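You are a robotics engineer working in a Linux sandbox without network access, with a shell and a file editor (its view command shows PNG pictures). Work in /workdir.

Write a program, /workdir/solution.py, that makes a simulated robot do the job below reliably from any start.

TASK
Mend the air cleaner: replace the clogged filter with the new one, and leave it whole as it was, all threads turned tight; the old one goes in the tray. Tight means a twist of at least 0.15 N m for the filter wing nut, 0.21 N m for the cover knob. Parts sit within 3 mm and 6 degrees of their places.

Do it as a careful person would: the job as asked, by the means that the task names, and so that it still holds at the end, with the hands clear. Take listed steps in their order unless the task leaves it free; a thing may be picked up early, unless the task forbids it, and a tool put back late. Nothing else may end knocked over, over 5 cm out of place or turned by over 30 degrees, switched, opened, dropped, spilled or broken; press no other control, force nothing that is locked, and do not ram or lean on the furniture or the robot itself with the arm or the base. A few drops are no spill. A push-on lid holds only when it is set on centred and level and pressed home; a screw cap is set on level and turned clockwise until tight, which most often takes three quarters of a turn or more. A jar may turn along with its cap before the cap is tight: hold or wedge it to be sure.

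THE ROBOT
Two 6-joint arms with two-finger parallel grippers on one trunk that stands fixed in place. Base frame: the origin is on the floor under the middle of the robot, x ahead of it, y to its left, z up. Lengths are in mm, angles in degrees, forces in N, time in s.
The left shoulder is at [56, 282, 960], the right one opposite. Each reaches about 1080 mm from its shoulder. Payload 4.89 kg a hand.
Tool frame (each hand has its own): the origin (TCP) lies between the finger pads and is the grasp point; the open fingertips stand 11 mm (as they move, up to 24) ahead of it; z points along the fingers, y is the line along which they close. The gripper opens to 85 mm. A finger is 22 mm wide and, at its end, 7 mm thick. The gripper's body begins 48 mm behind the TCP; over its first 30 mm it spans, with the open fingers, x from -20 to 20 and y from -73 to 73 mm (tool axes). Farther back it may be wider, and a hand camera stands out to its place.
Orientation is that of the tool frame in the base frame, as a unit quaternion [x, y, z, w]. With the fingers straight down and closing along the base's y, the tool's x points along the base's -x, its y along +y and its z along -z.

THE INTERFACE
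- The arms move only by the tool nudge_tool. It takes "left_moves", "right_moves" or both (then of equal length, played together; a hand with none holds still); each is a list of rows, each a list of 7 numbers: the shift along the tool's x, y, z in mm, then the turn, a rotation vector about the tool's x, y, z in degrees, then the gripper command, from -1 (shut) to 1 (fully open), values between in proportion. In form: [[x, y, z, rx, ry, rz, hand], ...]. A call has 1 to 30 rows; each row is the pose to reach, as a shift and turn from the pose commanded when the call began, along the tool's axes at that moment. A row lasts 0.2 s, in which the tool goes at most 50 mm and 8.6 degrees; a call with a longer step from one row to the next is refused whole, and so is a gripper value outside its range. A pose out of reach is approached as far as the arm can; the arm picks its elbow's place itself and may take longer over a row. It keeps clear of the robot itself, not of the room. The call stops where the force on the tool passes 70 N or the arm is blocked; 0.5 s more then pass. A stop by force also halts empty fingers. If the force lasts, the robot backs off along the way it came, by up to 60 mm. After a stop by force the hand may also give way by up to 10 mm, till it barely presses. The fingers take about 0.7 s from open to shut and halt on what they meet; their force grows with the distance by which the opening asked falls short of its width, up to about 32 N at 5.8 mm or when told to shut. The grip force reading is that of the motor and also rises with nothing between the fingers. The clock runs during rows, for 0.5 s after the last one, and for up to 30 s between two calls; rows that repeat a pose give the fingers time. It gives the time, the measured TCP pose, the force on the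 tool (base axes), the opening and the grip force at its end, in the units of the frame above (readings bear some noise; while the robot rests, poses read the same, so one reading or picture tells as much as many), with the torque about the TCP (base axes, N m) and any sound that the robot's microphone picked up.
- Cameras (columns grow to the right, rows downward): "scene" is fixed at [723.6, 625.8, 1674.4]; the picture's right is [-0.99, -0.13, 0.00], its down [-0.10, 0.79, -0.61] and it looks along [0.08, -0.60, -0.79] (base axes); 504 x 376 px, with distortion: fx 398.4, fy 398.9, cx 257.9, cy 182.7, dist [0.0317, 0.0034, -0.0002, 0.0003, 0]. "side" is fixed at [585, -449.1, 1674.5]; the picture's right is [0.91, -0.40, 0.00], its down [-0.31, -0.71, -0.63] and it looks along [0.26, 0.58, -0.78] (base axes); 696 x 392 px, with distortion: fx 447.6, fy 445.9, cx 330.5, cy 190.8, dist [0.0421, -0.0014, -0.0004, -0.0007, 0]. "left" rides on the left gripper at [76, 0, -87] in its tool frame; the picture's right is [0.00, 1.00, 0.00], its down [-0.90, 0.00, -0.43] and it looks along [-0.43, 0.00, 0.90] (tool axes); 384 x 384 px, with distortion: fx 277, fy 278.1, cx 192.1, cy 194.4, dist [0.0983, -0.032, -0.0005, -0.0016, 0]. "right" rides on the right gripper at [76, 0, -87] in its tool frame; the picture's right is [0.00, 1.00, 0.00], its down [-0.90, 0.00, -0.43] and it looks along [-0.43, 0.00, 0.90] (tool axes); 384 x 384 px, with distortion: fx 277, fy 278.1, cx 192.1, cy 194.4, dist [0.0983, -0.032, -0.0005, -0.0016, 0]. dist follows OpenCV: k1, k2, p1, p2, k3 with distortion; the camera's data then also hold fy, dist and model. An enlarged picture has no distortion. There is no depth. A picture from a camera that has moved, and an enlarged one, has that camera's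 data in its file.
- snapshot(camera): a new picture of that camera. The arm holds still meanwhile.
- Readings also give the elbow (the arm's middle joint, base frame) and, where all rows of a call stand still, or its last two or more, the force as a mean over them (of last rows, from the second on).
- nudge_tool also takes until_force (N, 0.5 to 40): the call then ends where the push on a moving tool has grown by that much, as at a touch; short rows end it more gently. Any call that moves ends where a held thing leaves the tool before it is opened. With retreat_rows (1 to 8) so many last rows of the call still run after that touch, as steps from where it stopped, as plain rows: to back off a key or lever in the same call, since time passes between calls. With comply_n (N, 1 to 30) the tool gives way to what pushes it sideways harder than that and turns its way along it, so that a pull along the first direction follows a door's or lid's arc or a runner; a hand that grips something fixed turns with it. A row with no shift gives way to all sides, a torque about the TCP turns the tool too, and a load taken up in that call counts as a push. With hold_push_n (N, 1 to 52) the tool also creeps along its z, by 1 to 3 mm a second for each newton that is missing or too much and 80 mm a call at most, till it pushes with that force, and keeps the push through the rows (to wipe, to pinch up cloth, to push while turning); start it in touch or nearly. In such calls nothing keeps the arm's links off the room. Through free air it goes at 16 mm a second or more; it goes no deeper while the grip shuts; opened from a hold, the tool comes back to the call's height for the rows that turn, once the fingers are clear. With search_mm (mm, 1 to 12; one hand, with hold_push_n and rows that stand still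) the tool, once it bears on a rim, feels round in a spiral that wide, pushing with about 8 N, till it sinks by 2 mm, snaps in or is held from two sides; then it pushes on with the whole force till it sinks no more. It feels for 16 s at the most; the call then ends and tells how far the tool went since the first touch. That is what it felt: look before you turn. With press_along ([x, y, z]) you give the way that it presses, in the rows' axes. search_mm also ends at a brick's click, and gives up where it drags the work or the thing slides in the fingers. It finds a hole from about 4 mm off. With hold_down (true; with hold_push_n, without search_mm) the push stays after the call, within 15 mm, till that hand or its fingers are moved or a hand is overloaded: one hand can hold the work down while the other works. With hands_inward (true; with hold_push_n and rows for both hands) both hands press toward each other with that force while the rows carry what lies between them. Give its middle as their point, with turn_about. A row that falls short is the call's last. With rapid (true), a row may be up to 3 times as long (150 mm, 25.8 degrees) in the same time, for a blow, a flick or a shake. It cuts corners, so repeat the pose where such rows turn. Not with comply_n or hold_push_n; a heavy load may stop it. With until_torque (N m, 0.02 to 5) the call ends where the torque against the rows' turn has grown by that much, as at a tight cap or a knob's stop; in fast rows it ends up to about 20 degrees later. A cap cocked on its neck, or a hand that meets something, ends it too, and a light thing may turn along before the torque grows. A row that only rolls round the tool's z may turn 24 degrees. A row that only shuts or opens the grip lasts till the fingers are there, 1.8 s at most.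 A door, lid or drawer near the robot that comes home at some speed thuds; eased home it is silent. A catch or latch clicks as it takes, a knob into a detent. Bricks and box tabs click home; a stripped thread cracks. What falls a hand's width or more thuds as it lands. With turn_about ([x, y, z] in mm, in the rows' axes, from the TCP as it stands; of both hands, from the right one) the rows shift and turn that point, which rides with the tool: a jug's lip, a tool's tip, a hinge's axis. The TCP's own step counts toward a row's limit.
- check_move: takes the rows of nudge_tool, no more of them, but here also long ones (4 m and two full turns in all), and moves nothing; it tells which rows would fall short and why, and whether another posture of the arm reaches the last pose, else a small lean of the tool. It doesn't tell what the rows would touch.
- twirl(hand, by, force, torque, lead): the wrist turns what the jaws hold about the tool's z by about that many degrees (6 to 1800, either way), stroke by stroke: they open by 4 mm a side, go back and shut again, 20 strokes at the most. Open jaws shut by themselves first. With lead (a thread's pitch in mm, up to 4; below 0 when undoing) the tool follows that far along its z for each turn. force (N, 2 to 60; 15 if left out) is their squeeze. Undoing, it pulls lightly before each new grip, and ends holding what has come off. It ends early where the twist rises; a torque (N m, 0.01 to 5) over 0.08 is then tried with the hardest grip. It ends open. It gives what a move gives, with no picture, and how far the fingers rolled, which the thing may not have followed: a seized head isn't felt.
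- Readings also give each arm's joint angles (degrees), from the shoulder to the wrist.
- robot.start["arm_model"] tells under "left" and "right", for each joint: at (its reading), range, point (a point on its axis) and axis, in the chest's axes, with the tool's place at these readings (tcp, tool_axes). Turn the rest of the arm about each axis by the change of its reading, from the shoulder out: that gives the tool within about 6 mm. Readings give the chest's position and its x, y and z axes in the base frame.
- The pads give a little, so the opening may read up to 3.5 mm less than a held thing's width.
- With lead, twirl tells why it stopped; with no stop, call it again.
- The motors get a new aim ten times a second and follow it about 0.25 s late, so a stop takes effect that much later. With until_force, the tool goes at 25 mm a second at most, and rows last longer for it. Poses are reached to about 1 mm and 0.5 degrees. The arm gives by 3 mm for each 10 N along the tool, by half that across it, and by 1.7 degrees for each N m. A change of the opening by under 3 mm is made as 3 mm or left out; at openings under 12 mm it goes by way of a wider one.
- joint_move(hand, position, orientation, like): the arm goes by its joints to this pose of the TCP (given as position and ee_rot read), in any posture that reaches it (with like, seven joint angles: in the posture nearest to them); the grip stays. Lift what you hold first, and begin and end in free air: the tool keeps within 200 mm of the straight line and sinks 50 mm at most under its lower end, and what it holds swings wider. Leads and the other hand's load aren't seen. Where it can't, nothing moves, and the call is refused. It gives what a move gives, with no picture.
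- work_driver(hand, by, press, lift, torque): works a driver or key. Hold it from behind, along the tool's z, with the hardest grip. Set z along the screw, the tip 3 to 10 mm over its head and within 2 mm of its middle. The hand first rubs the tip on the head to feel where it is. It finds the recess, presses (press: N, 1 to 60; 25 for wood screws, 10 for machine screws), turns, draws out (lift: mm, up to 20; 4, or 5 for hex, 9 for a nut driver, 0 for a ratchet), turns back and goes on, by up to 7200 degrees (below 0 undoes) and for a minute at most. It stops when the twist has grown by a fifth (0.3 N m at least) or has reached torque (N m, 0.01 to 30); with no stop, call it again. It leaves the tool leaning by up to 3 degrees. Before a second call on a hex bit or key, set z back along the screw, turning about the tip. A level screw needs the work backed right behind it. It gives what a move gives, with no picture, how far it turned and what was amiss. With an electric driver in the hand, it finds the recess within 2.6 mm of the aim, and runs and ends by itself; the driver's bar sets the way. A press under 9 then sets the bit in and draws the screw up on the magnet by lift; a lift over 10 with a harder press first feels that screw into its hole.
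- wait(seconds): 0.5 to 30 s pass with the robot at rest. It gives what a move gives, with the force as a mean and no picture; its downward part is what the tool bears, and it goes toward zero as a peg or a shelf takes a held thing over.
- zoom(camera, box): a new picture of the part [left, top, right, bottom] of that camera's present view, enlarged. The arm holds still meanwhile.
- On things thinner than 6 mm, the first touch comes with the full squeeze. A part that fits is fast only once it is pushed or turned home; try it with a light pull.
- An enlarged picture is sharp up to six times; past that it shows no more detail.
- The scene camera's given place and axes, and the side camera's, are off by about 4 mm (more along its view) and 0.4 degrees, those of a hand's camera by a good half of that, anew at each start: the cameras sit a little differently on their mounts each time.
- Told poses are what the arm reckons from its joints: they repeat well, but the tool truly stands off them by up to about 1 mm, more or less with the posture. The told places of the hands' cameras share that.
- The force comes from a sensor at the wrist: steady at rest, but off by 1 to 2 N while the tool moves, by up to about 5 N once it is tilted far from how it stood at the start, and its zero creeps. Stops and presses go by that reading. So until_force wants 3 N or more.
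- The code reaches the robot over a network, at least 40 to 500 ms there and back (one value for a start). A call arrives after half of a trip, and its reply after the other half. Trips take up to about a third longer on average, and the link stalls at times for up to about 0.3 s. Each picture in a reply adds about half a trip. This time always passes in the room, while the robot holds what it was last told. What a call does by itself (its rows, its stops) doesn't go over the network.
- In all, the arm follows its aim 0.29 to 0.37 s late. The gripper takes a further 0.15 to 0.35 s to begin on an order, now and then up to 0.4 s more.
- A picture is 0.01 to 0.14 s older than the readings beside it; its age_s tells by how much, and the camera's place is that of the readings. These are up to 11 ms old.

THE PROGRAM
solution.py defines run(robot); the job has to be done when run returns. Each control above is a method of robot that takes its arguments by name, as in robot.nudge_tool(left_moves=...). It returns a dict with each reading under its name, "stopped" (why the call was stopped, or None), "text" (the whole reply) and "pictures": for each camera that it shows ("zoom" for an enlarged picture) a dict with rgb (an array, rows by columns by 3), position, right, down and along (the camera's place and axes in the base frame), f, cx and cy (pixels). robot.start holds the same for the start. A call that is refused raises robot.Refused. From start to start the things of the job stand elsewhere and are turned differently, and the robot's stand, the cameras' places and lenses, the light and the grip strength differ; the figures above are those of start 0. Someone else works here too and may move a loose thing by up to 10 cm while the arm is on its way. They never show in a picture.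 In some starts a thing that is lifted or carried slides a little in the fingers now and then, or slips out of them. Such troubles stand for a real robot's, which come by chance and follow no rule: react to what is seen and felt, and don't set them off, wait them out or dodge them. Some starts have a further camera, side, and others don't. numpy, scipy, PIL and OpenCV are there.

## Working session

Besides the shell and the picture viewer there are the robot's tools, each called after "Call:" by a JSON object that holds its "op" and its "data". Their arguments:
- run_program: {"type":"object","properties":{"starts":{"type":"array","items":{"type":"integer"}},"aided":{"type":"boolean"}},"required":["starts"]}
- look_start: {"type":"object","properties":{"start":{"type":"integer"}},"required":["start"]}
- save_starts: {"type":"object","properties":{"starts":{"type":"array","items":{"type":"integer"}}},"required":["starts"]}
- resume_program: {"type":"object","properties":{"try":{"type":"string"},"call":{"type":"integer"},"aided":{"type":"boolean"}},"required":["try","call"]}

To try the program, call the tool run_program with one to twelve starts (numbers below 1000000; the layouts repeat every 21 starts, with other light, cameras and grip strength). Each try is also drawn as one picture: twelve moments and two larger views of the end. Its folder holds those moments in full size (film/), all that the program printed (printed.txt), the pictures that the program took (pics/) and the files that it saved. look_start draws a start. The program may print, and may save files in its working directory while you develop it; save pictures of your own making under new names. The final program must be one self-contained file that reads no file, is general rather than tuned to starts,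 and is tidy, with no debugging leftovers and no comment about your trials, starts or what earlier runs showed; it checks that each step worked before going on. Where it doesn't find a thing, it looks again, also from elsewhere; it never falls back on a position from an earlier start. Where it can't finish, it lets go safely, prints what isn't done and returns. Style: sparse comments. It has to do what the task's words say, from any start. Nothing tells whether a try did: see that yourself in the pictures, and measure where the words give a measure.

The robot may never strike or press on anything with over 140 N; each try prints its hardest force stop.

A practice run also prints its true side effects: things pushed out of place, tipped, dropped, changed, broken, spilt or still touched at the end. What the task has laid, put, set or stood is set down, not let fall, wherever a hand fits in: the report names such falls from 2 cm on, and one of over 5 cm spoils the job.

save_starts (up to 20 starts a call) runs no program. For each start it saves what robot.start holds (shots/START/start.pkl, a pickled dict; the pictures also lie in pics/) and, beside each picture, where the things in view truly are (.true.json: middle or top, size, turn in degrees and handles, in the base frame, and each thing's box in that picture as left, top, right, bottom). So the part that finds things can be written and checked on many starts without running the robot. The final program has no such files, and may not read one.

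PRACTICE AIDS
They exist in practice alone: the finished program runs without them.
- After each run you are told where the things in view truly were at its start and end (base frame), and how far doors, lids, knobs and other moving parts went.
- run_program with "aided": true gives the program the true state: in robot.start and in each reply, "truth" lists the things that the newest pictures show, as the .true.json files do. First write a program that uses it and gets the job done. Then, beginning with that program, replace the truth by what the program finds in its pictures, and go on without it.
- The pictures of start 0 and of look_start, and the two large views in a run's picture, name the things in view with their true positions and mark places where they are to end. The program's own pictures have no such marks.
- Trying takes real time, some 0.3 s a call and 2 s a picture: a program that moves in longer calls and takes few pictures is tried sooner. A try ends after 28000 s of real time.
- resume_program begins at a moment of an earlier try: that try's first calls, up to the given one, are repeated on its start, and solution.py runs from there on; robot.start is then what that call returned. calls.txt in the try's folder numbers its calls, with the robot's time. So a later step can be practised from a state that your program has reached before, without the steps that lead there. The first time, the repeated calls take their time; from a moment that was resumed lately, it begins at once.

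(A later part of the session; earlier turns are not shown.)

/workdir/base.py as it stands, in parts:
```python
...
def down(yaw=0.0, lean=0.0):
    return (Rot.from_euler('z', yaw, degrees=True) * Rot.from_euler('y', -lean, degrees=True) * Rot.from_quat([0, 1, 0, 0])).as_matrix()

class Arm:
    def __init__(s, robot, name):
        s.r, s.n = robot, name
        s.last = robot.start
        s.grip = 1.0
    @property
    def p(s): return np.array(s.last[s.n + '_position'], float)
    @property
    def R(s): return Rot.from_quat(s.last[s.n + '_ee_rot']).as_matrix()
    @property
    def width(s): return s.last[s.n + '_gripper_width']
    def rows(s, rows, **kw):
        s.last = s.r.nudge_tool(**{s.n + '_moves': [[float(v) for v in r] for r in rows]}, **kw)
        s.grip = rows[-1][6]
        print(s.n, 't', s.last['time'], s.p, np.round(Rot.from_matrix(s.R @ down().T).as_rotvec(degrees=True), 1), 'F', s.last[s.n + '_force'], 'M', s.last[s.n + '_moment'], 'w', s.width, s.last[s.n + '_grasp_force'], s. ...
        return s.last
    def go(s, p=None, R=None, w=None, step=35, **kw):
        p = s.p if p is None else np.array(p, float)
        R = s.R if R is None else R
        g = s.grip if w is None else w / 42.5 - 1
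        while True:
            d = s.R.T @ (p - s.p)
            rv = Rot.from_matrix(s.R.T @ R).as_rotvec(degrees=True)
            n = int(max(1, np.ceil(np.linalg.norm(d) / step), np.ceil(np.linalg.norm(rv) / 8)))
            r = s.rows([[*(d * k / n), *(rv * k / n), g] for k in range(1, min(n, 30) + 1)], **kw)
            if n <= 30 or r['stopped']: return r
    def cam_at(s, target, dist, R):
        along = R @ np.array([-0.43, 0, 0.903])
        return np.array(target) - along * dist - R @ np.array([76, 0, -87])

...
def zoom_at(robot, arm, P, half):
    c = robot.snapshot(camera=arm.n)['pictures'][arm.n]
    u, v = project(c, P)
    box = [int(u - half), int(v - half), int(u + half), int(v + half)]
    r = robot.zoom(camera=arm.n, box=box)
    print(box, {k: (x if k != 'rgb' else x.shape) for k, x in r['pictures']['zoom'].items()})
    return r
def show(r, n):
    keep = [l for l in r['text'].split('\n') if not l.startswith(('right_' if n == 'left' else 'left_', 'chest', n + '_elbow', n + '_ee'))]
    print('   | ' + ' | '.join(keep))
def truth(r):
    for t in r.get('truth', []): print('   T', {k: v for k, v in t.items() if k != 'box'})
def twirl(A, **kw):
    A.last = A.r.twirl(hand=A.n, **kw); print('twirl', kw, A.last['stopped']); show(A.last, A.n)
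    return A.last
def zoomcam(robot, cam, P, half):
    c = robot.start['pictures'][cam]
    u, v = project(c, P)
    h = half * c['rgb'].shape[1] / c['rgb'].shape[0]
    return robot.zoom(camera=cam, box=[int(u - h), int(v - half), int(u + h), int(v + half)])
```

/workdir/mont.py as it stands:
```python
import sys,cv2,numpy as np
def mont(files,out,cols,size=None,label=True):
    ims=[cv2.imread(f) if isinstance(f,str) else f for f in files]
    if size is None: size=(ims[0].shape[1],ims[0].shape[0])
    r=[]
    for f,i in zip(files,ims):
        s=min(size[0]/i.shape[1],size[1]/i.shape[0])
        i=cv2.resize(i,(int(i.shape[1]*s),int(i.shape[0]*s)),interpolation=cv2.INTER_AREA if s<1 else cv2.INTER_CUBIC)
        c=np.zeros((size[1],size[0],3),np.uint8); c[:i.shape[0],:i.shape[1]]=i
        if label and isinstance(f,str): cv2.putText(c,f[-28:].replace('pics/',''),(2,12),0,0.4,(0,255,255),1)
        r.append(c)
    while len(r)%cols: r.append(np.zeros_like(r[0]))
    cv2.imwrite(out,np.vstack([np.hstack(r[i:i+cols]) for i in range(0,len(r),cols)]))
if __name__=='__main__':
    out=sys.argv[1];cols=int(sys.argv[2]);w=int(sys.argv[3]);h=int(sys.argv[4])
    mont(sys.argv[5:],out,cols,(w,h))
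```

View /workdir/v/a.png

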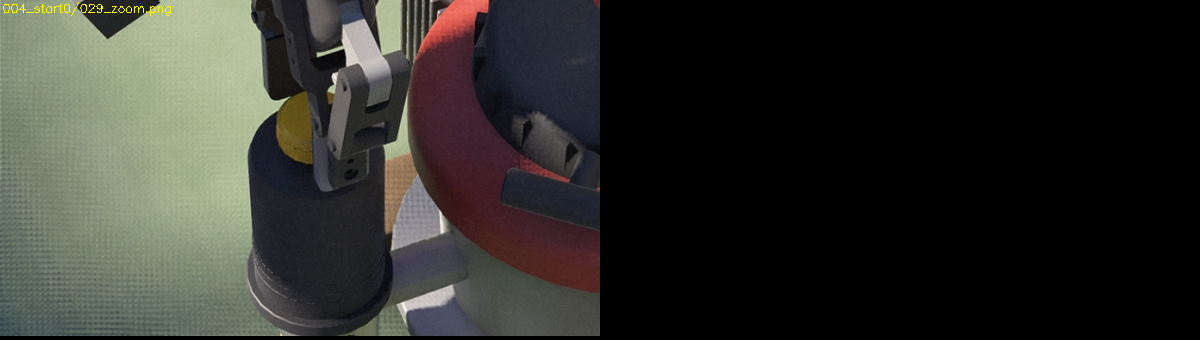

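```bash
cd /workdir && python3 - <<'E'
s=open('base.py').read()
s=s.replace("""def truth(r):
    for t in r.get('truth', []): print('   T', {k: v for k, v in t.items() if k != 'box'})""","""def truth(r, skip=('scrap', 'tray', 'service')):
    for t in r.get('truth', []):
        if not t['name'].startswith(skip): print('   T', t['name'], t.get('centre'), t.get('size'), 'yaw', t.get('yaw'), 'tilt', t.get('tilt'), t.get('foot_top_z'), t.get('handles', ''))""")
s=s.replace("s.last['stopped'], list(s.last['pictures']))","(s.last['stopped'] or '')[:90])")
s=s.replace("""    print('   | ' + ' | '.join(keep))""","""    print('   | ' + ' | '.join(keep).replace(n + '_', ''))""")
s=s.replace("""    print(box, {k: (x if k != 'rgb' else x.shape) for k, x in r['pictures']['zoom'].items()})\n""","")
open('base.py','w').write(s)
E
cat base.py > solution.py; cat >> solution.py <<'E'
def run(robot):
    L = Arm(robot, 'left'); L.grip = 48/42.5-1
    L.go([820, 150, 965])
    for i in range(4):
        r = twirl(L, by=-1800, force=30, lead=-1.0)
        truth(robot.snapshot(camera='left'))
        if L.width < 36: break
    L.grip = -1
    r = zoomcam(robot, 'side', [820, 150, 930], 32)
    L.go(L.p + [0, 0, 30])
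    r = zoomcam(robot, 'side', [820, 150, 950], 32); truth(r)
    L.go([720, 150, 1000], down())
    Rr = Arm(robot, 'right'); Rr.last = L.last
    R = down(60, 55)
    Rr.go(Rr.cam_at([720,150,985], 300, R), R)
    zoom_at(robot, Rr, [720,150,985], 35)
    zoom_at(robot, Rr, [820,150,930], 35)
E
```

```text
(no output)
```

Call:
{"op": "resume_program", "data": {"try": "runs/004_start0", "call": 25, "aided": true}}

```text
start 0: the program crashed; ended at 254 s after 3 calls; force stops 0; side effects: air knob is still touched; picture: runs/005_start0/film.png
truly, at the start (base frame, mm): new filter middle [664.0, 53.0, 765.0], turned -56.0 degrees; air cleaner cover middle [820.0, 150.0, 893.0], turned -90.0 degrees; cover knob middle [820.0, 150.0, 943.0], turned -90.0 degrees; scrap pan top [799.0, -69.0, 744.0], turned 74.0 degrees
truly, at the end (base frame, mm): new filter middle [664.0, 53.0, 765.0], turned -56.0 degrees; air cleaner cover middle [820.0, 150.0, 893.0], turned -90.0 degrees; cover knob middle [820.0, 150.0, 954.0], turned 49.0 degrees; scrap pan top [799.0, -69.0, 744.0], turned 74.0 degrees; tray middle [799.0, -69.0, 752.0], turned 74.0 degrees; service leaflet middle [1209.0, 150.0, 1013.0], turned -90.0 degrees
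left t 187.1 [819.3 149.9 965.4] [  0.3  -0.6 139.1] F [0.1, -0.2, -0.4] M [0.04, 0.0, 0.0] w 48.0 0.2 
twirl {'by': -1800, 'force': 30, 'lead': -1.0} it has come off its thread and is still held
   | time: 252.7 | position: [820.6, 149.9, 973.0] | force: [-0.8, -0.4, -1.4] | moment: [0.06, -0.09, 0.0] | gripper_width: 32.0 | grasp_force: 32.0 | joint angles: [10.1, 46.3, 0.0, 49.3, 95.3, 90.4, 148.7] | fingers rolled: -720.0 | strokes: 5 | stopped: it has come off its thread and is still held
   T new filter [664.0, 53.0, 765.0] [48.0, 48.0, 50.0] yaw -56.0 tilt 0 [740.0, 790.0] 
   T air cleaner cover [820.0, 150.0, 893.0] [58.0, 58.0, 82.0] yaw -90.0 tilt 0 [852.0, 934.0] 
   T cover knob [820.0, 150.0, 954.0] [32.0, 32.0, 18.0] yaw 49.0 tilt 1 [945.0, 963.0] 
Traceback (most recent call last):
  File "solution.py", line 72, in run
    r = zoomcam(robot, 'side', [820, 150, 930], 32)
  File "solution.py", line 60, in zoomcam
    c = robot.start['pictures'][cam]
        ~~~~~~~~~~~~~~~~~~~~~~~^^^^^
KeyError: 'side'
```

```bash
cd /workdir && sed -i "s/c = robot.start\['pictures'\]\[cam\]/c = robot.snapshot(camera=cam)['pictures'][cam]/" base.py
cat base.py > solution.py; cat >> solution.py <<'E'
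def run(robot):
    L = Arm(robot, 'left')
    L.grip = -1
    L.go(L.p + [0, 0, 30])
    zoom_at(robot, L, L.p - [0,0,20], 70)
    r = zoomcam(robot, 'side', [820, 150, 950], 32); truth(r)
    L.go([720, 150, 1000], down())
    Rr = Arm(robot, 'right'); Rr.last = L.last
    R = down(60, 55)
    Rr.go(Rr.cam_at([720,150,985], 300, R), R)
    zoom_at(robot, Rr, [720,150,980], 32)
    zoom_at(robot, Rr, [820,150,930], 32)
    L.go([720, 300, 1000]); L.go([720, 300, 780]); L.go([720, 300, 760], until_force=4)
    L.go(w=50); L.go(L.p+[0,0,50]); 
    truth(zoom_at(robot, L, [720,300,750], 50))
    L.go([720, 300, 1030], w=80)
    L.go([780, 150, 1030]); 
    zoom_at(robot, L, [820,150,935], 50)
    L.go([820, 150, 1000]); L.go([820, 150, 930]); L.go(w=0); L.go(); 
    truth(zoom_at(robot, L, [820,150,935], 100))
    L.go([820, 150, 1030], step=10)
    truth(zoom_at(robot, Rr, [820,150,900], 50))
    zoom_at(robot, Rr, [820,150,915], 25)
    L.go([720, 400, 1030]); L.go([720, 400, 830]); L.go([720, 400, 810], until_force=4)
    L.go(w=80); L.go(L.p+[0,0,50]); 
    L.go([720, 400, 1030]); L.go([790, 150, 1030])
    truth(zoom_at(robot, L, [820,150,905], 45))
    L.go([820, 150, 990])
    truth(zoom_at(robot, L, [820,150,905], 45))
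E
```

```text
(no output)
```

Call:
{"op": "resume_program", "data": {"try": "runs/005_start0", "call": 28, "aided": true}}

```text
start 0: the program ran to its end; ended at 319 s after 45 calls; force stops 0; side effects: none; picture: runs/006_start0/film.png
truly, at the start (base frame, mm): new filter middle [664.0, 53.0, 765.0], turned -56.0 degrees; air cleaner cover middle [820.0, 150.0, 893.0], turned -90.0 degrees; cover knob middle [820.0, 150.0, 943.0], turned -90.0 degrees; scrap pan top [799.0, -69.0, 744.0], turned 74.0 degrees
truly, at the end (base frame, mm): new filter middle [664.0, 53.0, 765.0], turned -56.0 degrees; air cleaner cover middle [720.0, 399.0, 781.0], turned -90.0 degrees; filter wing nut middle [820.0, 150.0, 917.0], turned -90.0 degrees; cover knob middle [721.0, 300.0, 749.0], turned -89.0 degrees; clogged filter middle [820.0, 150.0, 883.0], turned -90.0 degrees; scrap pan top [799.0, -69.0, 744.0], turned 74.0 degrees; tray middle [799.0, -69.0, 752.0], turned 74.0 degrees; service leaflet middle [1209.0, 150.0, 1013.0], turned -90.0 degrees
300.0, 749.0] [32.0, 32.0, 18.0] yaw -89.0 tilt 0 [740.0, 758.0] 
left t 296.8 [ 820.   149.8 1029.5] [ 0.1 -0.1  0.1] F [0.0, -0.3, -1.6] M [0.05, -0.01, 0.01] w 58.0 32.1 
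   T new filter [664.0, 53.0, 765.0] [48.0, 48.0, 50.0] yaw -56.0 tilt 0 [740.0, 790.0] 
   T air cleaner cover [820.0, 149.0, 992.0] [58.0, 58.0, 82.0] yaw -90.0 tilt 0 [951.0, 1033.0] 
   T filter wing nut [820.0, 150.0, 917.0] [38.0, 17.0, 19.0] yaw -90.0 tilt 0 [908.0, 927.0] 
   T cover knob [721.0, 300.0, 749.0] [32.0, 32.0, 18.0] yaw -89.0 tilt 0 [740.0, 758.0] 
   T clogged filter [820.0, 150.0, 883.0] [48.0, 48.0, 50.0] yaw -90.0 tilt 0 [858.0, 908.0] 
left t 302.5 [ 720.7  400.9 1030. ] [ 0.1 -0.1  0.1] F [0.1, 0.1, -1.0] M [-0.01, 0.04, 0.01] w 58.0 32.0 
left t 304.9 [719.7 400.  830.6] [ 0.1 -0.1  0.1] F [-0.3, -0.8, -1.5] M [0.12, -0.04, 0.02] w 58.0 31.2 
left t 306.8 [719.7 399.9 818.2] [ 0.1 -0.1  0.1] F [0.3, -0.5, 0.1] M [0.08, 0.01, 0.0] w 58.0 31.5 stopped in row 1 (left hand): the force on the tool changed by as much as was asked; the c
left t 308.7 [719.7 399.9 818.2] [ 0.1 -0.1  0.1] F [0.2, -0.6, -0.4] M [0.09, 0.04, 0.0] w 80.0 0.1 
left t 310.2 [719.8 399.7 868. ] [ 0.1 -0.2  0.1] F [-0.4, -0.1, -1.4] M [0.01, -0.05, 0.0] w 80.0 0.0 
left t 312.4 [ 720.2  399.9 1030.1] [ 0.1 -0.2  0.1] F [-0.7, -0.3, -1.4] M [0.05, -0.09, -0.01] w 80.0 0.0 
left t 315.0 [ 789.6  149.7 1029.6] [ 0.2 -0.1  0.1] F [-0.3, 0.3, -0.1] M [-0.04, -0.03, 0.02] w 80.0 0.1 
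   T new filter [664.0, 53.0, 765.0] [48.0, 48.0, 50.0] yaw -56.0 tilt 0 [740.0, 790.0] 
   T air cleaner cover [720.0, 399.0, 781.0] [58.0, 58.0, 82.0] yaw -90.0 tilt 0 [740.0, 822.0] 
   T filter wing nut [820.0, 150.0, 917.0] [38.0, 17.0, 19.0] yaw -90.0 tilt 0 [908.0, 927.0] 
   T cover knob [721.0, 300.0, 749.0] [32.0, 32.0, 18.0] yaw -89.0 tilt 0 [740.0, 758.0] 
   T clogged filter [820.0, 150.0, 883.0] [48.0, 48.0, 50.0] yaw -90.0 tilt 0 [858.0, 908.0] 
left t 317.9 [820.1 150.1 990.7] [0.1 0.  0.1] F [-0.2, -0.4, -1.1] M [0.07, -0.02, 0.02] w 80.0 0.1 
   T new filter [664.0, 53.0, 765.0] [48.0, 48.0, 50.0] yaw -56.0 tilt 0 [740.0, 790.0] 
   T air cleaner cover [720.0, 399.0, 781.0] [58.0, 58.0, 82.0] yaw -90.0 tilt 0 [740.0, 822.0] 
   T filter wing nut [820.0, 150.0, 917.0] [38.0, 17.0, 19.0] yaw -90.0 tilt 0 [908.0, 927.0] 
   T cover knob [721.0, 300.0, 749.0] [32.0, 32.0, 18.0] yaw -89.0 tilt 0 [740.0, 758.0] 
   T clogged filter [820.0, 150.0, 883.0] [48.0, 48.0, 50.0] yaw -90.0 tilt 0 [858.0, 908.0]
```

```bash
cd /workdir && grep -v "   T " runs/006_start0/printed.txt | cut -c1-130 | head -22; ls runs/006_start0/pics/*zoom.png; python3 mont.py v/a.png 4 384 384 runs/006_start0/pics/0[3-9]*zoom.png
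```

```text
left t 254.8 [ 820.6  150.  1002.9] [  0.4  -0.4 138.5] F [-0.2, -0.1, -0.5] M [0.01, -0.03, -0.01] w 32.0 32.4 
left t 262.1 [ 720.1  150.2 1000. ] [ 0.1 -0.1  0.1] F [-0.2, 0.2, -1.0] M [-0.03, -0.03, 0.01] w 32.0 32.3 
right t 265.5 [ 629.6   -7.1 1047.7] [ 28.4 -49.9  55.2] F [-1.1, -1.0, 0.3] M [-0.06, -0.07, -0.03] w 85.2 0.2 
left t 270.0 [ 719.8  299.4 1000.1] [ 0.1 -0.1  0.1] F [-0.6, 0.7, -0.3] M [-0.09, -0.09, 0.03] w 32.0 31.7 
left t 272.6 [719.  300.  779.5] [ 0.1 -0.1  0.1] F [0.2, -0.2, -0.8] M [0.02, 0.04, 0.0] w 32.0 31.0 
left t 274.5 [720.4 300.  767.8] [ 0.2 -0.1  0.1] F [-0.3, 0.1, 0.7] M [-0.01, -0.03, 0.02] w 32.0 32.0 stopped in row 1 (left han
left t 276.5 [720.3 300.  767.8] [ 0.1 -0.1  0.1] F [-0.5, 0.1, -0.2] M [-0.01, -0.04, 0.02] w 50.0 0.0 
left t 278.1 [719.9 300.  817.5] [ 0.1 -0.1  0.1] F [-0.5, 0.1, -1.0] M [-0.01, -0.09, 0.0] w 50.0 0.0 
left t 281.9 [ 720.7  299.9 1030. ] [ 0.1 -0.1  0.1] F [-0.5, -0.1, -1.5] M [0.05, -0.05, -0.01] w 80.0 0.0 
left t 284.1 [ 780.1  149.8 1030.4] [ 0.2 -0.1  0.1] F [-0.3, 0.2, -0.7] M [-0.05, -0.02, 0.0] w 80.0 0.1 
left t 287.0 [819.7 150.6 999.7] [0.1 0.  0.1] F [-0.9, -0.5, -1.6] M [0.07, -0.11, 0.01] w 80.0 0.0 
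left t 288.5 [820.2 149.7 930. ] [0.1 0.  0.1] F [-0.9, -0.4, -1.2] M [0.06, -0.11, 0.03] w 80.0 0.2 
left t 291.0 [820.2 149.6 930.2] [ 0.1 -0.1  0.1] F [-0.9, -0.6, -0.8] M [0.11, -0.1, 0.02] w 58.0 31.5 
left t 292.4 [820.2 149.6 930.2] [ 0.1 -0.1  0.1] F [-0.8, -0.6, -0.7] M [0.1, -0.09, 0.02] w 58.0 31.9 
left t 296.8 [ 820.   149.8 1029.5] [ 0.1 -0.1  0.1] F [0.0, -0.3, -1.6] M [0.05, -0.01, 0.01] w 58.0 32.1 
left t 302.5 [ 720.7  400.9 1030. ] [ 0.1 -0.1  0.1] F [0.1, 0.1, -1.0] M [-0.01, 0.04, 0.01] w 58.0 32.0 
left t 304.9 [719.7 400.  830.6] [ 0.1 -0.1  0.1] F [-0.3, -0.8, -1.5] M [0.12, -0.04, 0.02] w 58.0 31.2 
left t 306.8 [719.7 399.9 818.2] [ 0.1 -0.1  0.1] F [0.3, -0.5, 0.1] M [0.08, 0.01, 0.0] w 58.0 31.5 stopped in row 1 (left hand):
left t 308.7 [719.7 399.9 818.2] [ 0.1 -0.1  0.1] F [0.2, -0.6, -0.4] M [0.09, 0.04, 0.0] w 80.0 0.1 
left t 310.2 [719.8 399.7 868. ] [ 0.1 -0.2  0.1] F [-0.4, -0.1, -1.4] M [0.01, -0.05, 0.0] w 80.0 0.0 
left t 312.4 [ 720.2  399.9 1030.1] [ 0.1 -0.2  0.1] F [-0.7, -0.3, -1.4] M [0.05, -0.09, -0.01] w 80.0 0.0 
left t 315.0 [ 789.6  149.7 1029.6] [ 0.2 -0.1  0.1] F [-0.3, 0.3, -0.1] M [-0.04, -0.03, 0.02] w 80.0 0.1 
runs/006_start0/pics/042_zoom.png
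runs/006_start0/pics/044_zoom.png
runs/006_start0/pics/048_zoom.png
runs/006_start0/pics/051_zoom.png
runs/006_start0/pics/058_zoom.png
runs/006_start0/pics/063_zoom.png
runs/006_start0/pics/069_zoom.png
runs/006_start0/pics/073_zoom.png
runs/006_start0/pics/075_zoom.png
runs/006_start0/pics/085_zoom.png
runs/006_start0/pics/088_zoom.png
```

View /workdir/v/a.png

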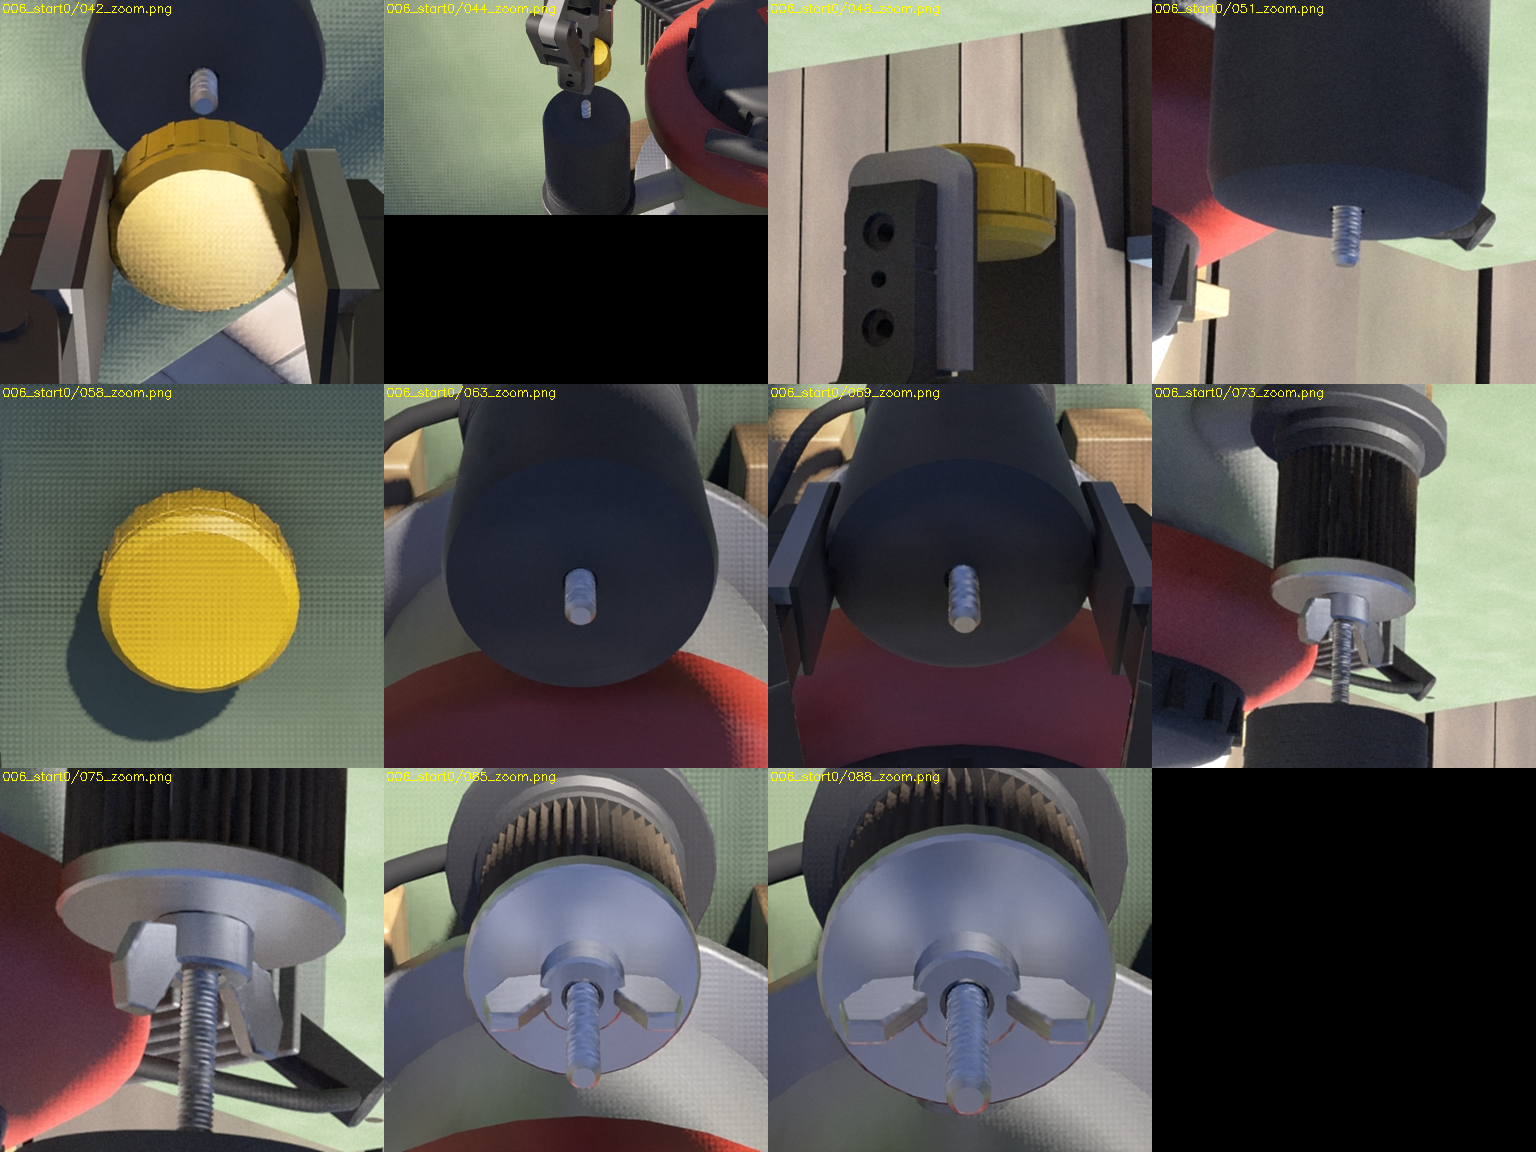

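```bash
cd /workdir && cat base.py > solution.py; cat >> solution.py <<'E'
def run(robot):
    L = Arm(robot, 'left'); L.grip = 80/42.5-1
    Rr = Arm(robot, 'right')
    L.go([700, 300, 1050])
    R = down(80, 60)
    Rr.go([700, -100, 1050], R)
    Rr.go(Rr.cam_at([850,150,910], 330, R), R)
    robot.snapshot(camera='right')
    zoom_at(robot, Rr, [870,150,880], 130)
    Rr.go([600, -200, 1100], down(40,30)); Rr.go([530, -250, 1150], down())
    L.last = Rr.last
    L.go([820, 150, 1000], down(-90), w=48)
    print('precision')
    for d in ([0,0,0],[.3,0,0],[-.3,0,0],[0,.5,0],[0,-.5,0],[0,0,10],[0,0,-10],[0,0,0],[20,0,0],[-20,0,0],[0,0,0]):
        L.rows([[*d,0,0,0,L.grip]])
    L.go([820, 150, 934], down(-90))
    o = 48/42.5-1
    for k in range(20):
        L.rows([[0,0,0,0,0,0,-1]])
        r = L.rows([[0,0,-.5*i/8,0,0,-22.5*i,-1] for i in range(1,9)])
        if k % 2 == 1:
            r = L.rows([[0,0,-1,0,0,0,-1]]*3)
            if r['left_force'][2] > -2.5:
                r = L.rows([[0,0,-2,0,0,0,-1]]*3)
                if r['left_force'][2] > -3: break
                L.rows([[0,0,2,0,0,0,-1]])
            L.rows([[0,0,1,0,0,0,-1]])
        L.rows([[0,0,0,0,0,0,o]]+[[0,0,0,0,0,22.5*i,o] for i in range(1,9)])
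    truth(zoom_at(robot, L, [820,150,915], 60))
E
```

```text
(no output)
```

Call:
{"op": "resume_program", "data": {"try": "runs/006_start0", "call": 73, "aided": true}}

```text
start 0: the program ran to its end; ended at 492 s after 78 calls; force stops 0; side effects: air wing nut is still touched; picture: runs/007_start0/film.png
truly, at the start (base frame, mm): new filter middle [664.0, 53.0, 765.0], turned -56.0 degrees; air cleaner cover middle [820.0, 150.0, 893.0], turned -90.0 degrees; cover knob middle [820.0, 150.0, 943.0], turned -90.0 degrees; scrap pan top [799.0, -69.0, 744.0], turned 74.0 degrees
truly, at the end (base frame, mm): new filter middle [664.0, 53.0, 765.0], turned -56.0 degrees; air cleaner cover middle [720.0, 399.0, 781.0], turned -90.0 degrees; filter wing nut middle [820.0, 150.0, 927.0], turned -108.0 degrees; cover knob middle [721.0, 300.0, 749.0], turned -76.0 degrees; clogged filter middle [820.0, 150.0, 883.0], turned -90.0 degrees; scrap pan top [799.0, -69.0, 744.0], turned 74.0 degrees; tray middle [799.0, -69.0, 752.0], turned 74.0 degrees; service leaflet middle [1209.0, 150.0, 1013.0], turned -90.0 degrees
1.8 
left t 447.2 [819.9 150.1 939.1] [ 0.1 -0.1 89.8] F [-0.8, -0.2, -0.2] M [0.03, -0.11, -0.02] w 16.4 31.6 
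left t 448.9 [819.9 150.1 939.2] [ 0.1 -0.1 89.8] F [-0.7, 0.0, -3.3] M [0.01, -0.09, -0.01] w 16.4 31.9 
left t 450.2 [819.9 150.1 939.2] [ 0.1 -0.1 89.8] F [-1.0, 0.0, -0.6] M [0.01, -0.06, -0.01] w 16.4 31.8 
left t 453.7 [819.9 150.1 939.2] [ -0.1  -0.  -90. ] F [-0.6, -0.9, -1.3] M [0.15, -0.07, 0.03] w 48.8 0.1 
left t 455.6 [819.9 150.1 939.2] [ -0.1  -0.  -90. ] F [-0.3, -1.2, -1.4] M [0.18, -0.06, 0.01] w 16.4 31.3 
left t 458.4 [819.7 150.4 939.6] [-0.1 -0.1 89.8] F [-0.9, 0.0, -0.4] M [0.03, -0.06, -0.01] w 16.4 31.8 
left t 461.7 [819.6 150.4 939.4] [ -0.3  -0.3 -89.8] F [-0.6, -0.2, -0.9] M [0.03, -0.06, 0.02] w 48.8 0.1 
left t 463.7 [819.7 150.4 939.3] [ -0.3  -0.3 -89.8] F [-0.1, -0.1, -0.9] M [0.03, -0.07, 0.01] w 16.4 32.1 
left t 466.5 [819.7 150.  939.9] [-0.1  0.  89.8] F [-0.7, -0.4, -0.4] M [0.0, -0.13, -0.03] w 16.4 31.6 
left t 468.2 [819.7 150.  939.9] [ 0.   0.1 89.8] F [-1.1, -0.1, -3.3] M [-0.01, -0.15, -0.02] w 16.4 31.9 
left t 469.6 [819.7 150.  939.9] [-0.1  0.  89.8] F [-1.5, -0.2, -0.6] M [0.01, -0.14, -0.01] w 16.4 32.1 
left t 473.1 [819.9 150.  940. ] [ -0.1   0.1 -89.9] F [-1.3, -0.5, -0.8] M [0.1, -0.18, 0.02] w 48.8 0.0 
left t 475.0 [819.8 150.  940. ] [ -0.1   0.1 -89.9] F [-2.0, -0.6, -0.7] M [0.12, -0.18, 0.0] w 16.4 31.5 
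left t 477.8 [819.8 150.  940.7] [ 0.  0. 90.] F [-1.0, 0.0, -0.7] M [0.01, -0.12, 0.02] w 16.4 32.3 
left t 481.2 [819.9 150.  940.3] [ -0.3   0.1 -89.8] F [-0.5, 0.0, -1.3] M [-0.01, -0.06, 0.01] w 48.8 0.0 
left t 483.9 [819.9 150.  940.4] [ -0.1   0.  -89.7] F [-0.5, 0.0, -0.8] M [0.0, -0.07, 0.01] w 16.4 31.6 
left t 486.6 [819.9 150.  940.6] [ 0.1 -0.1 90. ] F [-0.7, -0.5, -0.8] M [0.07, -0.08, 0.0] w 16.4 31.4 
left t 488.4 [820.1 150.3 941.6] [ 0.1 -0.1 90. ] F [-0.6, -0.3, -0.8] M [0.05, -0.06, 0.01] w 16.4 31.9 
left t 490.1 [820.  150.1 944.2] [ 0.1 -0.1 90. ] F [-0.6, 0.5, -1.5] M [-0.06, -0.06, 0.01] w 16.4 31.8 
   T new filter [664.0, 53.0, 765.0] [48.0, 48.0, 50.0] yaw -56.0 tilt 0 [740.0, 790.0] 
   T air cleaner cover [720.0, 399.0, 781.0] [58.0, 58.0, 82.0] yaw -90.0 tilt 0 [740.0, 822.0] 
   T filter wing nut [820.0, 150.0, 927.0] [38.0, 17.0, 19.0] yaw -108.0 tilt 0 [918.0, 937.0] 
   T cover knob [721.0, 300.0, 749.0] [32.0, 32.0, 18.0] yaw -76.0 tilt 0 [740.0, 758.0] 
   T clogged filter [820.0, 150.0, 883.0] [48.0, 48.0, 50.0] yaw -90.0 tilt 0 [858.0, 908.0]
```

```bash
cd /workdir; R=$(ls -d runs/* | tail -1); cut -c1-130 $R/printed.txt; python3 mont.py v/a.png 3 600 600 $(ls $R/pics/*.png | tail -4 | sed 3d)
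```

```text
left t 321.5 [ 699.6  300.  1050.1] [ 0.  -0.2  0.1] F [0.0, -0.1, -0.8] M [0.03, 0.02, 0.0] w 80.0 0.0 
right t 323.5 [ 700.1 -100.2 1049.8] [ 41.7 -49.7  71.7] F [-2.6, -0.2, -0.3] M [-0.07, -0.14, -0.34] w 85.2 0.0 
right t 325.6 [812.1 -61.8 958.6] [ 41.8 -49.5  72.3] F [-2.2, -0.5, -0.5] M [0.01, -0.15, -0.28] w 85.2 0.1 
right t 330.7 [ 599.1 -199.5 1099.8] [ 10.4 -28.9  38.9] F [0.0, -0.6, 0.4] M [-0.01, 0.04, 0.02] w 85.2 0.1 
right t 333.4 [ 530.3 -249.7 1150.6] [-0.3 -0.3  0.1] F [-0.3, -0.2, 0.4] M [0.0, -0.05, -0.01] w 85.2 0.0 
left t 337.0 [819.8 150.1 999.9] [ -0.3  -0.  -90.3] F [-0.6, 0.4, -1.1] M [-0.06, -0.08, 0.01] w 48.0 0.1 
precision
left t 338.3 [ 819.7  150.  1000.1] [ -0.3   0.1 -90.2] F [-0.7, 0.3, -0.9] M [-0.05, -0.09, 0.01] w 48.0 0.1 
left t 339.6 [ 819.7  150.  1000. ] [ -0.3   0.1 -90.2] F [-0.8, 0.1, -1.1] M [-0.02, -0.1, 0.02] w 48.0 0.0 
left t 341.0 [ 819.7  150.  1000. ] [ -0.3   0.1 -90.2] F [-0.8, 0.3, -0.8] M [-0.05, -0.11, 0.02] w 48.0 0.1 
left t 342.3 [820.4 150.2 999.9] [ -0.3   0.1 -90.2] F [-0.5, 0.5, -1.1] M [-0.06, -0.06, 0.02] w 48.0 0.1 
left t 343.7 [820.4 150.2 999.9] [ -0.3   0.1 -90.2] F [-0.5, 0.7, -0.9] M [-0.1, -0.06, 0.02] w 48.0 0.1 
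left t 345.0 [819.8 150.  990.4] [ -0.3   0.1 -90.2] F [-0.1, -0.6, -0.4] M [0.1, -0.01, 0.02] w 48.0 0.1 
left t 346.4 [819.9 150.3 999.9] [ -0.3   0.1 -90.2] F [0.5, 0.0, -1.6] M [-0.01, 0.09, -0.01] w 48.0 0.0 
left t 347.8 [820.  150.2 999.9] [ -0.3   0.1 -90.2] F [0.4, 0.1, -1.7] M [-0.02, 0.08, -0.01] w 48.0 0.1 
left t 349.2 [820.1 170.1 999.9] [ -0.3  -0.  -90.2] F [-0.1, -0.4, -0.5] M [0.08, -0.02, 0.0] w 48.0 0.1 
left t 350.4 [ 819.8  149.4 1000. ] [ -0.3   0.1 -90.2] F [-0.2, -0.1, -1.3] M [-0.01, 0.01, 0.0] w 48.0 0.1 
left t 351.8 [ 819.9  149.5 1000. ] [ -0.3   0.1 -90.2] F [-0.4, 0.2, -1.2] M [-0.02, -0.01, 0.0] w 48.0 0.1 
left t 353.4 [820.2 150.3 933.9] [ -0.3   0.1 -90.2] F [0.4, -0.3, -0.1] M [0.03, 0.07, 0.02] w 48.0 0.1 
left t 355.4 [819.9 150.1 934. ] [ -0.1  -0.  -90.2] F [-0.7, 0.0, -0.7] M [0.08, 0.11, 0.01] w 16.8 31.6 
left t 358.1 [819.9 150.3 934.4] [-0.1 -0.1 89.8] F [-0.2, -0.7, -0.7] M [0.12, 0.02, -0.02] w 16.8 31.5 
left t 361.5 [820.  150.5 934.8] [  0.1  -0.4 -89.8] F [0.0, -0.5, -0.2] M [0.07, -0.01, 0.02] w 48.8 0.0 
left t 363.5 [819.9 150.6 934.5] [  0.   -0.3 -89.8] F [-0.5, -0.3, -0.8] M [0.05, -0.02, 0.0] w 16.8 31.5 
left t 366.2 [820.  150.2 935. ] [ 0.   0.  89.8] F [-0.1, -1.2, -0.5] M [0.14, -0.03, -0.02] w 16.8 31.9 
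left t 368.0 [820.  150.2 935. ] [ 0.1  0.  89.8] F [-0.2, -0.8, -3.2] M [0.11, 0.0, -0.03] w 16.8 31.7 
left t 369.3 [820.  150.2 935. ] [ 0.   0.  89.8] F [-0.5, -0.9, -0.6] M [0.13, 0.01, -0.03] w 16.8 32.2 
left t 372.9 [820.  150.2 934.9] [ -0.1   0.  -89.8] F [0.4, -0.4, -0.2] M [0.04, 0.07, -0.01] w 48.8 0.1 
left t 374.9 [820.  150.2 935. ] [ -0.1   0.  -89.8] F [0.7, -0.5, -0.2] M [0.06, 0.06, -0.02] w 16.8 32.3 
left t 377.7 [819.9 150.5 935.6] [ 0.1 -0.1 89.9] F [-1.0, -0.2, -0.4] M [0.07, -0.12, -0.01] w 16.8 31.8 
left t 381.3 [819.8 150.5 935.7] [ -0.   -0.3 -90.2] F [-0.5, -0.5, -1.2] M [0.05, -0.08, 0.03] w 48.8 0.1 
left t 383.2 [819.9 150.4 935.7] [ -0.1  -0.3 -90. ] F [-0.4, -0.3, -0.9] M [0.02, -0.12, 0.01] w 16.8 31.4 
left t 385.9 [819.9 150.3 936.2] [-0.1 -0.1 89.8] F [-0.1, -0.4, -0.8] M [0.04, -0.01, -0.01] w 16.8 32.0 
left t 387.6 [819.9 150.2 936.2] [-0.1 -0.1 89.8] F [-0.6, -0.2, -3.5] M [0.01, -0.04, -0.01] w 16.4 31.9 
left t 389.0 [819.9 150.2 936.2] [-0.1 -0.1 89.8] F [-0.7, -0.1, -1.2] M [0.02, 0.0, 0.0] w 16.4 32.2 
left t 392.5 [819.8 150.2 936. ] [ -0.3  -0.1 -89.9] F [-1.2, -0.9, -0.3] M [0.12, -0.17, 0.02] w 48.8 0.1 
left t 395.3 [819.9 150.2 936. ] [ -0.3  -0.1 -89.9] F [-0.4, -0.8, -0.2] M [0.11, -0.14, -0.01] w 16.8 31.9 
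left t 398.1 [819.9 150.4 936.4] [ 0.   0.  90.2] F [-0.3, -0.3, -0.4] M [0.08, 0.0, -0.02] w 16.8 31.5 
left t 401.6 [819.8 150.3 936.3] [ -0.1   0.  -89.8] F [-0.2, -0.5, -0.6] M [0.07, -0.02, -0.01] w 48.8 0.0 
left t 403.6 [819.9 150.3 936.4] [ -0.1  -0.1 -89.8] F [0.0, -0.5, -0.4] M [0.08, -0.09, -0.03] w 16.4 31.8 
left t 406.3 [820.1 150.2 936.6] [ 0.1 -0.1 89.8] F [-0.6, -0.3, -0.4] M [0.06, -0.09, -0.02] w 16.8 31.6 
left t 408.0 [820.1 150.2 936.6] [ 0.1  0.  89.8] F [-0.8, -0.5, -3.5] M [0.08, -0.09, -0.01] w 16.4 32.1 
left t 409.3 [820.1 150.2 936.6] [ 0.1 -0.1 89.8] F [-1.3, -0.3, -1.0] M [0.05, -0.09, -0.02] w 16.4 31.8 
left t 412.9 [820.1 150.2 936.5] [ -0.1   0.  -89.8] F [-0.8, -1.4, -0.6] M [0.19, -0.11, 0.01] w 48.8 0.0 
left t 414.9 [820.1 150.2 936.6] [ -0.1   0.  -89.7] F [-0.5, -0.9, -0.7] M [0.13, -0.13, -0.01] w 16.8 32.2 
left t 417.6 [820.1 150.4 937.1] [ 0.  -0.1 89.7] F [-0.1, -0.3, -0.4] M [0.02, -0.01, -0.02] w 16.8 31.9 
left t 421.2 [820.1 150.4 938.3] [  0.1  -0.4 -89.8] F [0.1, -1.0, -0.8] M [0.14, 0.02, 0.01] w 48.8 0.0 
left t 424.0 [820.  150.4 937.8] [  0.1  -0.4 -89.8] F [0.0, -1.5, -0.4] M [0.22, 0.04, -0.03] w 16.8 31.6 
left t 426.9 [820.1 150.3 938.2] [-0.1  0.  90. ] F [0.1, -0.6, -0.2] M [0.08, 0.03, -0.01] w 16.4 31.9 
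left t 428.5 [820.1 150.2 938.2] [ 0.  0. 90.] F [-0.1, -0.6, -2.9] M [0.06, 0.0, -0.01] w 16.4 31.0 
left t 429.9 [820.1 150.2 938.2] [ 0.  0. 90.] F [-0.3, -0.5, -0.3] M [0.07, 0.04, -0.02] w 16.4 32.0 
left t 433.4 [819.9 150.2 937.9] [ -0.1  -0.1 -89.8] F [-0.8, 0.0, -0.8] M [0.01, -0.09, 0.02] w 48.8 0.0 
left t 435.5 [820.1 150.3 938. ] [  0.   -0.3 -89.8] F [-0.4, 0.0, -0.3] M [0.03, -0.08, 0.01] w 16.4 31.6 
left t 438.3 [820.1 150.4 938.5] [-0.3  0.1 90.2] F [-0.1, -0.1, -0.7] M [0.14, 0.01, -0.03] w 16.4 31.5 
left t 441.7 [820.1 150.4 938.5] [ -0.  -0. -90.] F [-0.8, -0.7, -0.3] M [0.1, -0.09, 0.0] w 48.8 0.0 
left t 444.4 [820.1 150.4 938.7] [  0.1  -0.1 -90. ] F [-1.0, -0.7, -0.2] M [0.09, -0.12, -0.02] w 16.4 31.8 
left t 447.2 [819.9 150.1 939.1] [ 0.1 -0.1 89.8] F [-0.8, -0.2, -0.2] M [0.03, -0.11, -0.02] w 16.4 31.6 
left t 448.9 [819.9 150.1 939.2] [ 0.1 -0.1 89.8] F [-0.7, 0.0, -3.3] M [0.01, -0.09, -0.01] w 16.4 31.9 
left t 450.2 [819.9 150.1 939.2] [ 0.1 -0.1 89.8] F [-1.0, 0.0, -0.6] M [0.01, -0.06, -0.01] w 16.4 31.8 
left t 453.7 [819.9 150.1 939.2] [ -0.1  -0.  -90. ] F [-0.6, -0.9, -1.3] M [0.15, -0.07, 0.03] w 48.8 0.1 
left t 455.6 [819.9 150.1 939.2] [ -0.1  -0.  -90. ] F [-0.3, -1.2, -1.4] M [0.18, -0.06, 0.01] w 16.4 31.3 
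left t 458.4 [819.7 150.4 939.6] [-0.1 -0.1 89.8] F [-0.9, 0.0, -0.4] M [0.03, -0.06, -0.01] w 16.4 31.8 
left t 461.7 [819.6 150.4 939.4] [ -0.3  -0.3 -89.8] F [-0.6, -0.2, -0.9] M [0.03, -0.06, 0.02] w 48.8 0.1 
left t 463.7 [819.7 150.4 939.3] [ -0.3  -0.3 -89.8] F [-0.1, -0.1, -0.9] M [0.03, -0.07, 0.01] w 16.4 32.1 
left t 466.5 [819.7 150.  939.9] [-0.1  0.  89.8] F [-0.7, -0.4, -0.4] M [0.0, -0.13, -0.03] w 16.4 31.6 
left t 468.2 [819.7 150.  939.9] [ 0.   0.1 89.8] F [-1.1, -0.1, -3.3] M [-0.01, -0.15, -0.02] w 16.4 31.9 
left t 469.6 [819.7 150.  939.9] [-0.1  0.  89.8] F [-1.5, -0.2, -0.6] M [0.01, -0.14, -0.01] w 16.4 32.1 
left t 473.1 [819.9 150.  940. ] [ -0.1   0.1 -89.9] F [-1.3, -0.5, -0.8] M [0.1, -0.18, 0.02] w 48.8 0.0 
left t 475.0 [819.8 150.  940. ] [ -0.1   0.1 -89.9] F [-2.0, -0.6, -0.7] M [0.12, -0.18, 0.0] w 16.4 31.5 
left t 477.8 [819.8 150.  940.7] [ 0.  0. 90.] F [-1.0, 0.0, -0.7] M [0.01, -0.12, 0.02] w 16.4 32.3 
left t 481.2 [819.9 150.  940.3] [ -0.3   0.1 -89.8] F [-0.5, 0.0, -1.3] M [-0.01, -0.06, 0.01] w 48.8 0.0 
left t 483.9 [819.9 150.  940.4] [ -0.1   0.  -89.7] F [-0.5, 0.0, -0.8] M [0.0, -0.07, 0.01] w 16.4 31.6 
left t 486.6 [819.9 150.  940.6] [ 0.1 -0.1 90. ] F [-0.7, -0.5, -0.8] M [0.07, -0.08, 0.0] w 16.4 31.4 
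left t 488.4 [820.1 150.3 941.6] [ 0.1 -0.1 90. ] F [-0.6, -0.3, -0.8] M [0.05, -0.06, 0.01] w 16.4 31.9 
left t 490.1 [820.  150.1 944.2] [ 0.1 -0.1 90. ] F [-0.6, 0.5, -1.5] M [-0.06, -0.06, 0.01] w 16.4 31.8 
   T new filter [664.0, 53.0, 765.0] [48.0, 48.0, 50.0] yaw -56.0 tilt 0 [740.0, 790.0] 
   T air cleaner cover [720.0, 399.0, 781.0] [58.0, 58.0, 82.0] yaw -90.0 tilt 0 [740.0, 822.0] 
   T filter wing nut [820.0, 150.0, 927.0] [38.0, 17.0, 19.0] yaw -108.0 tilt 0 [918.0, 937.0] 
   T cover knob [721.0, 300.0, 749.0] [32.0, 32.0, 18.0] yaw -76.0 tilt 0 [740.0, 758.0] 
   T clogged filter [820.0, 150.0, 883.0] [48.0, 48.0, 50.0] yaw -90.0 tilt 0 [858.0, 908.0] 
```

View /workdir/v/a.png

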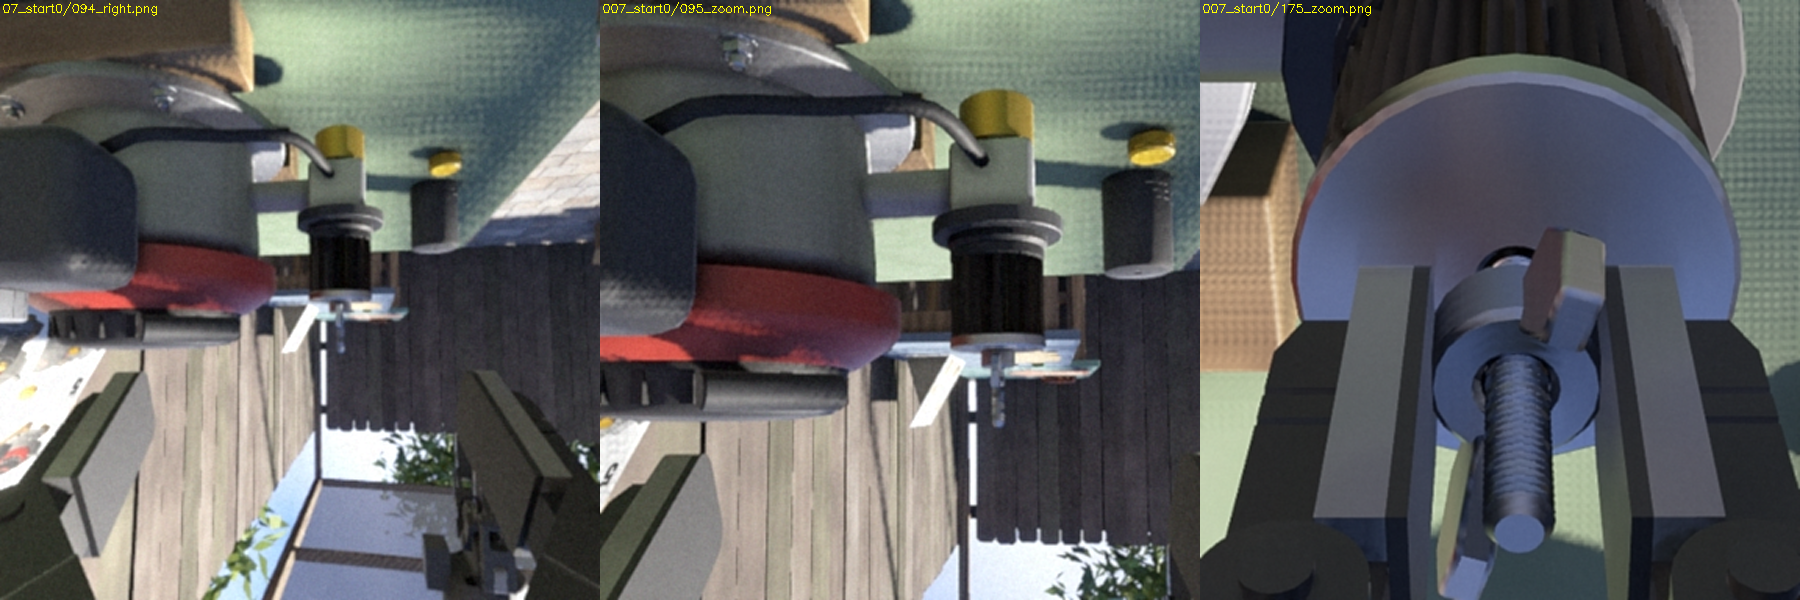

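```bash
cd /workdir && python3 - <<'E'
s=open('base.py').read()
s=s.replace("        print(s.n, 't'","        if VERB[0]: print(s.n[0], 't'").replace("class Arm:","VERB=[True]\nclass Arm:")
s=s.replace("(s.last['stopped'] or '')[:90]","(s.last['stopped'] or '')[:70]")
s=s.replace("'M', s.last[s.n + '_moment']","'Mz', s.last[s.n + '_moment'][2]")
open('base.py','w').write(s)
E
cat base.py > solution.py; cat >> solution.py <<'E'
def run(robot):
    L = Arm(robot, 'left'); L.grip = -1
    Rr = Arm(robot, 'right')
    L.go([820,150,990], step=8)
    VERB[0]=False
    L.go([720, 220, 990], down(0)); L.go([720,220,780]); VERB[0]=True; L.go([720,220,755], until_force=4); VERB[0]=False
    L.go(w=40); L.go(L.p+[0,0,50])
    truth(zoom_at(robot, L, [720,220,750], 45))
    L.go([720,220,1000], w=70); L.go([820,150,1000]); L.go([820,150,910]); L.go(w=0); VERB[0]=True
    L.go([820,150,1020], step=10); VERB[0]=False
    L.go([720,100,1020]); 
    L.go([720,60,1020], down(0, 0))
    R = down(60, 80); Rr.last = L.last
    Rr.go(Rr.cam_at([720,60,975], 260, R), R)
    zoom_at(robot, Rr, [720,60,985], 50)
    Rr.go([530, -300, 1050], down(30,40)); Rr.go([530, -350, 1150], down())
    L.go([799,-69,900]); L.go([799,-69,810]); VERB[0]=True; L.go([799,-69,780], until_force=4); VERB[0]=False
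    L.go(w=65); L.go(L.p+[0,0,100]); L.go([664,53,900], w=75)
    L.go([700,100,1020]); L.go([810,150,1000]); truth(zoom_at(robot, L, [820,150,900], 80))
    L.go([700,100,1020]); L.go([664,53,900]); L.go([664,53,792]); VERB[0]=True; L.go(w=0); L.go([664,53,1025])
    truth(zoom_at(robot, L, L.p-[0,0,5], 100))
    L.go([820,150,1025]); L.go([820,150,1005]); L.go([820,150,1005])
    L.go([820,150,900], until_force=5)
    truth(zoom_at(robot, L, L.p-[0,0,5], 100))
E
```

```text
(no output)
```

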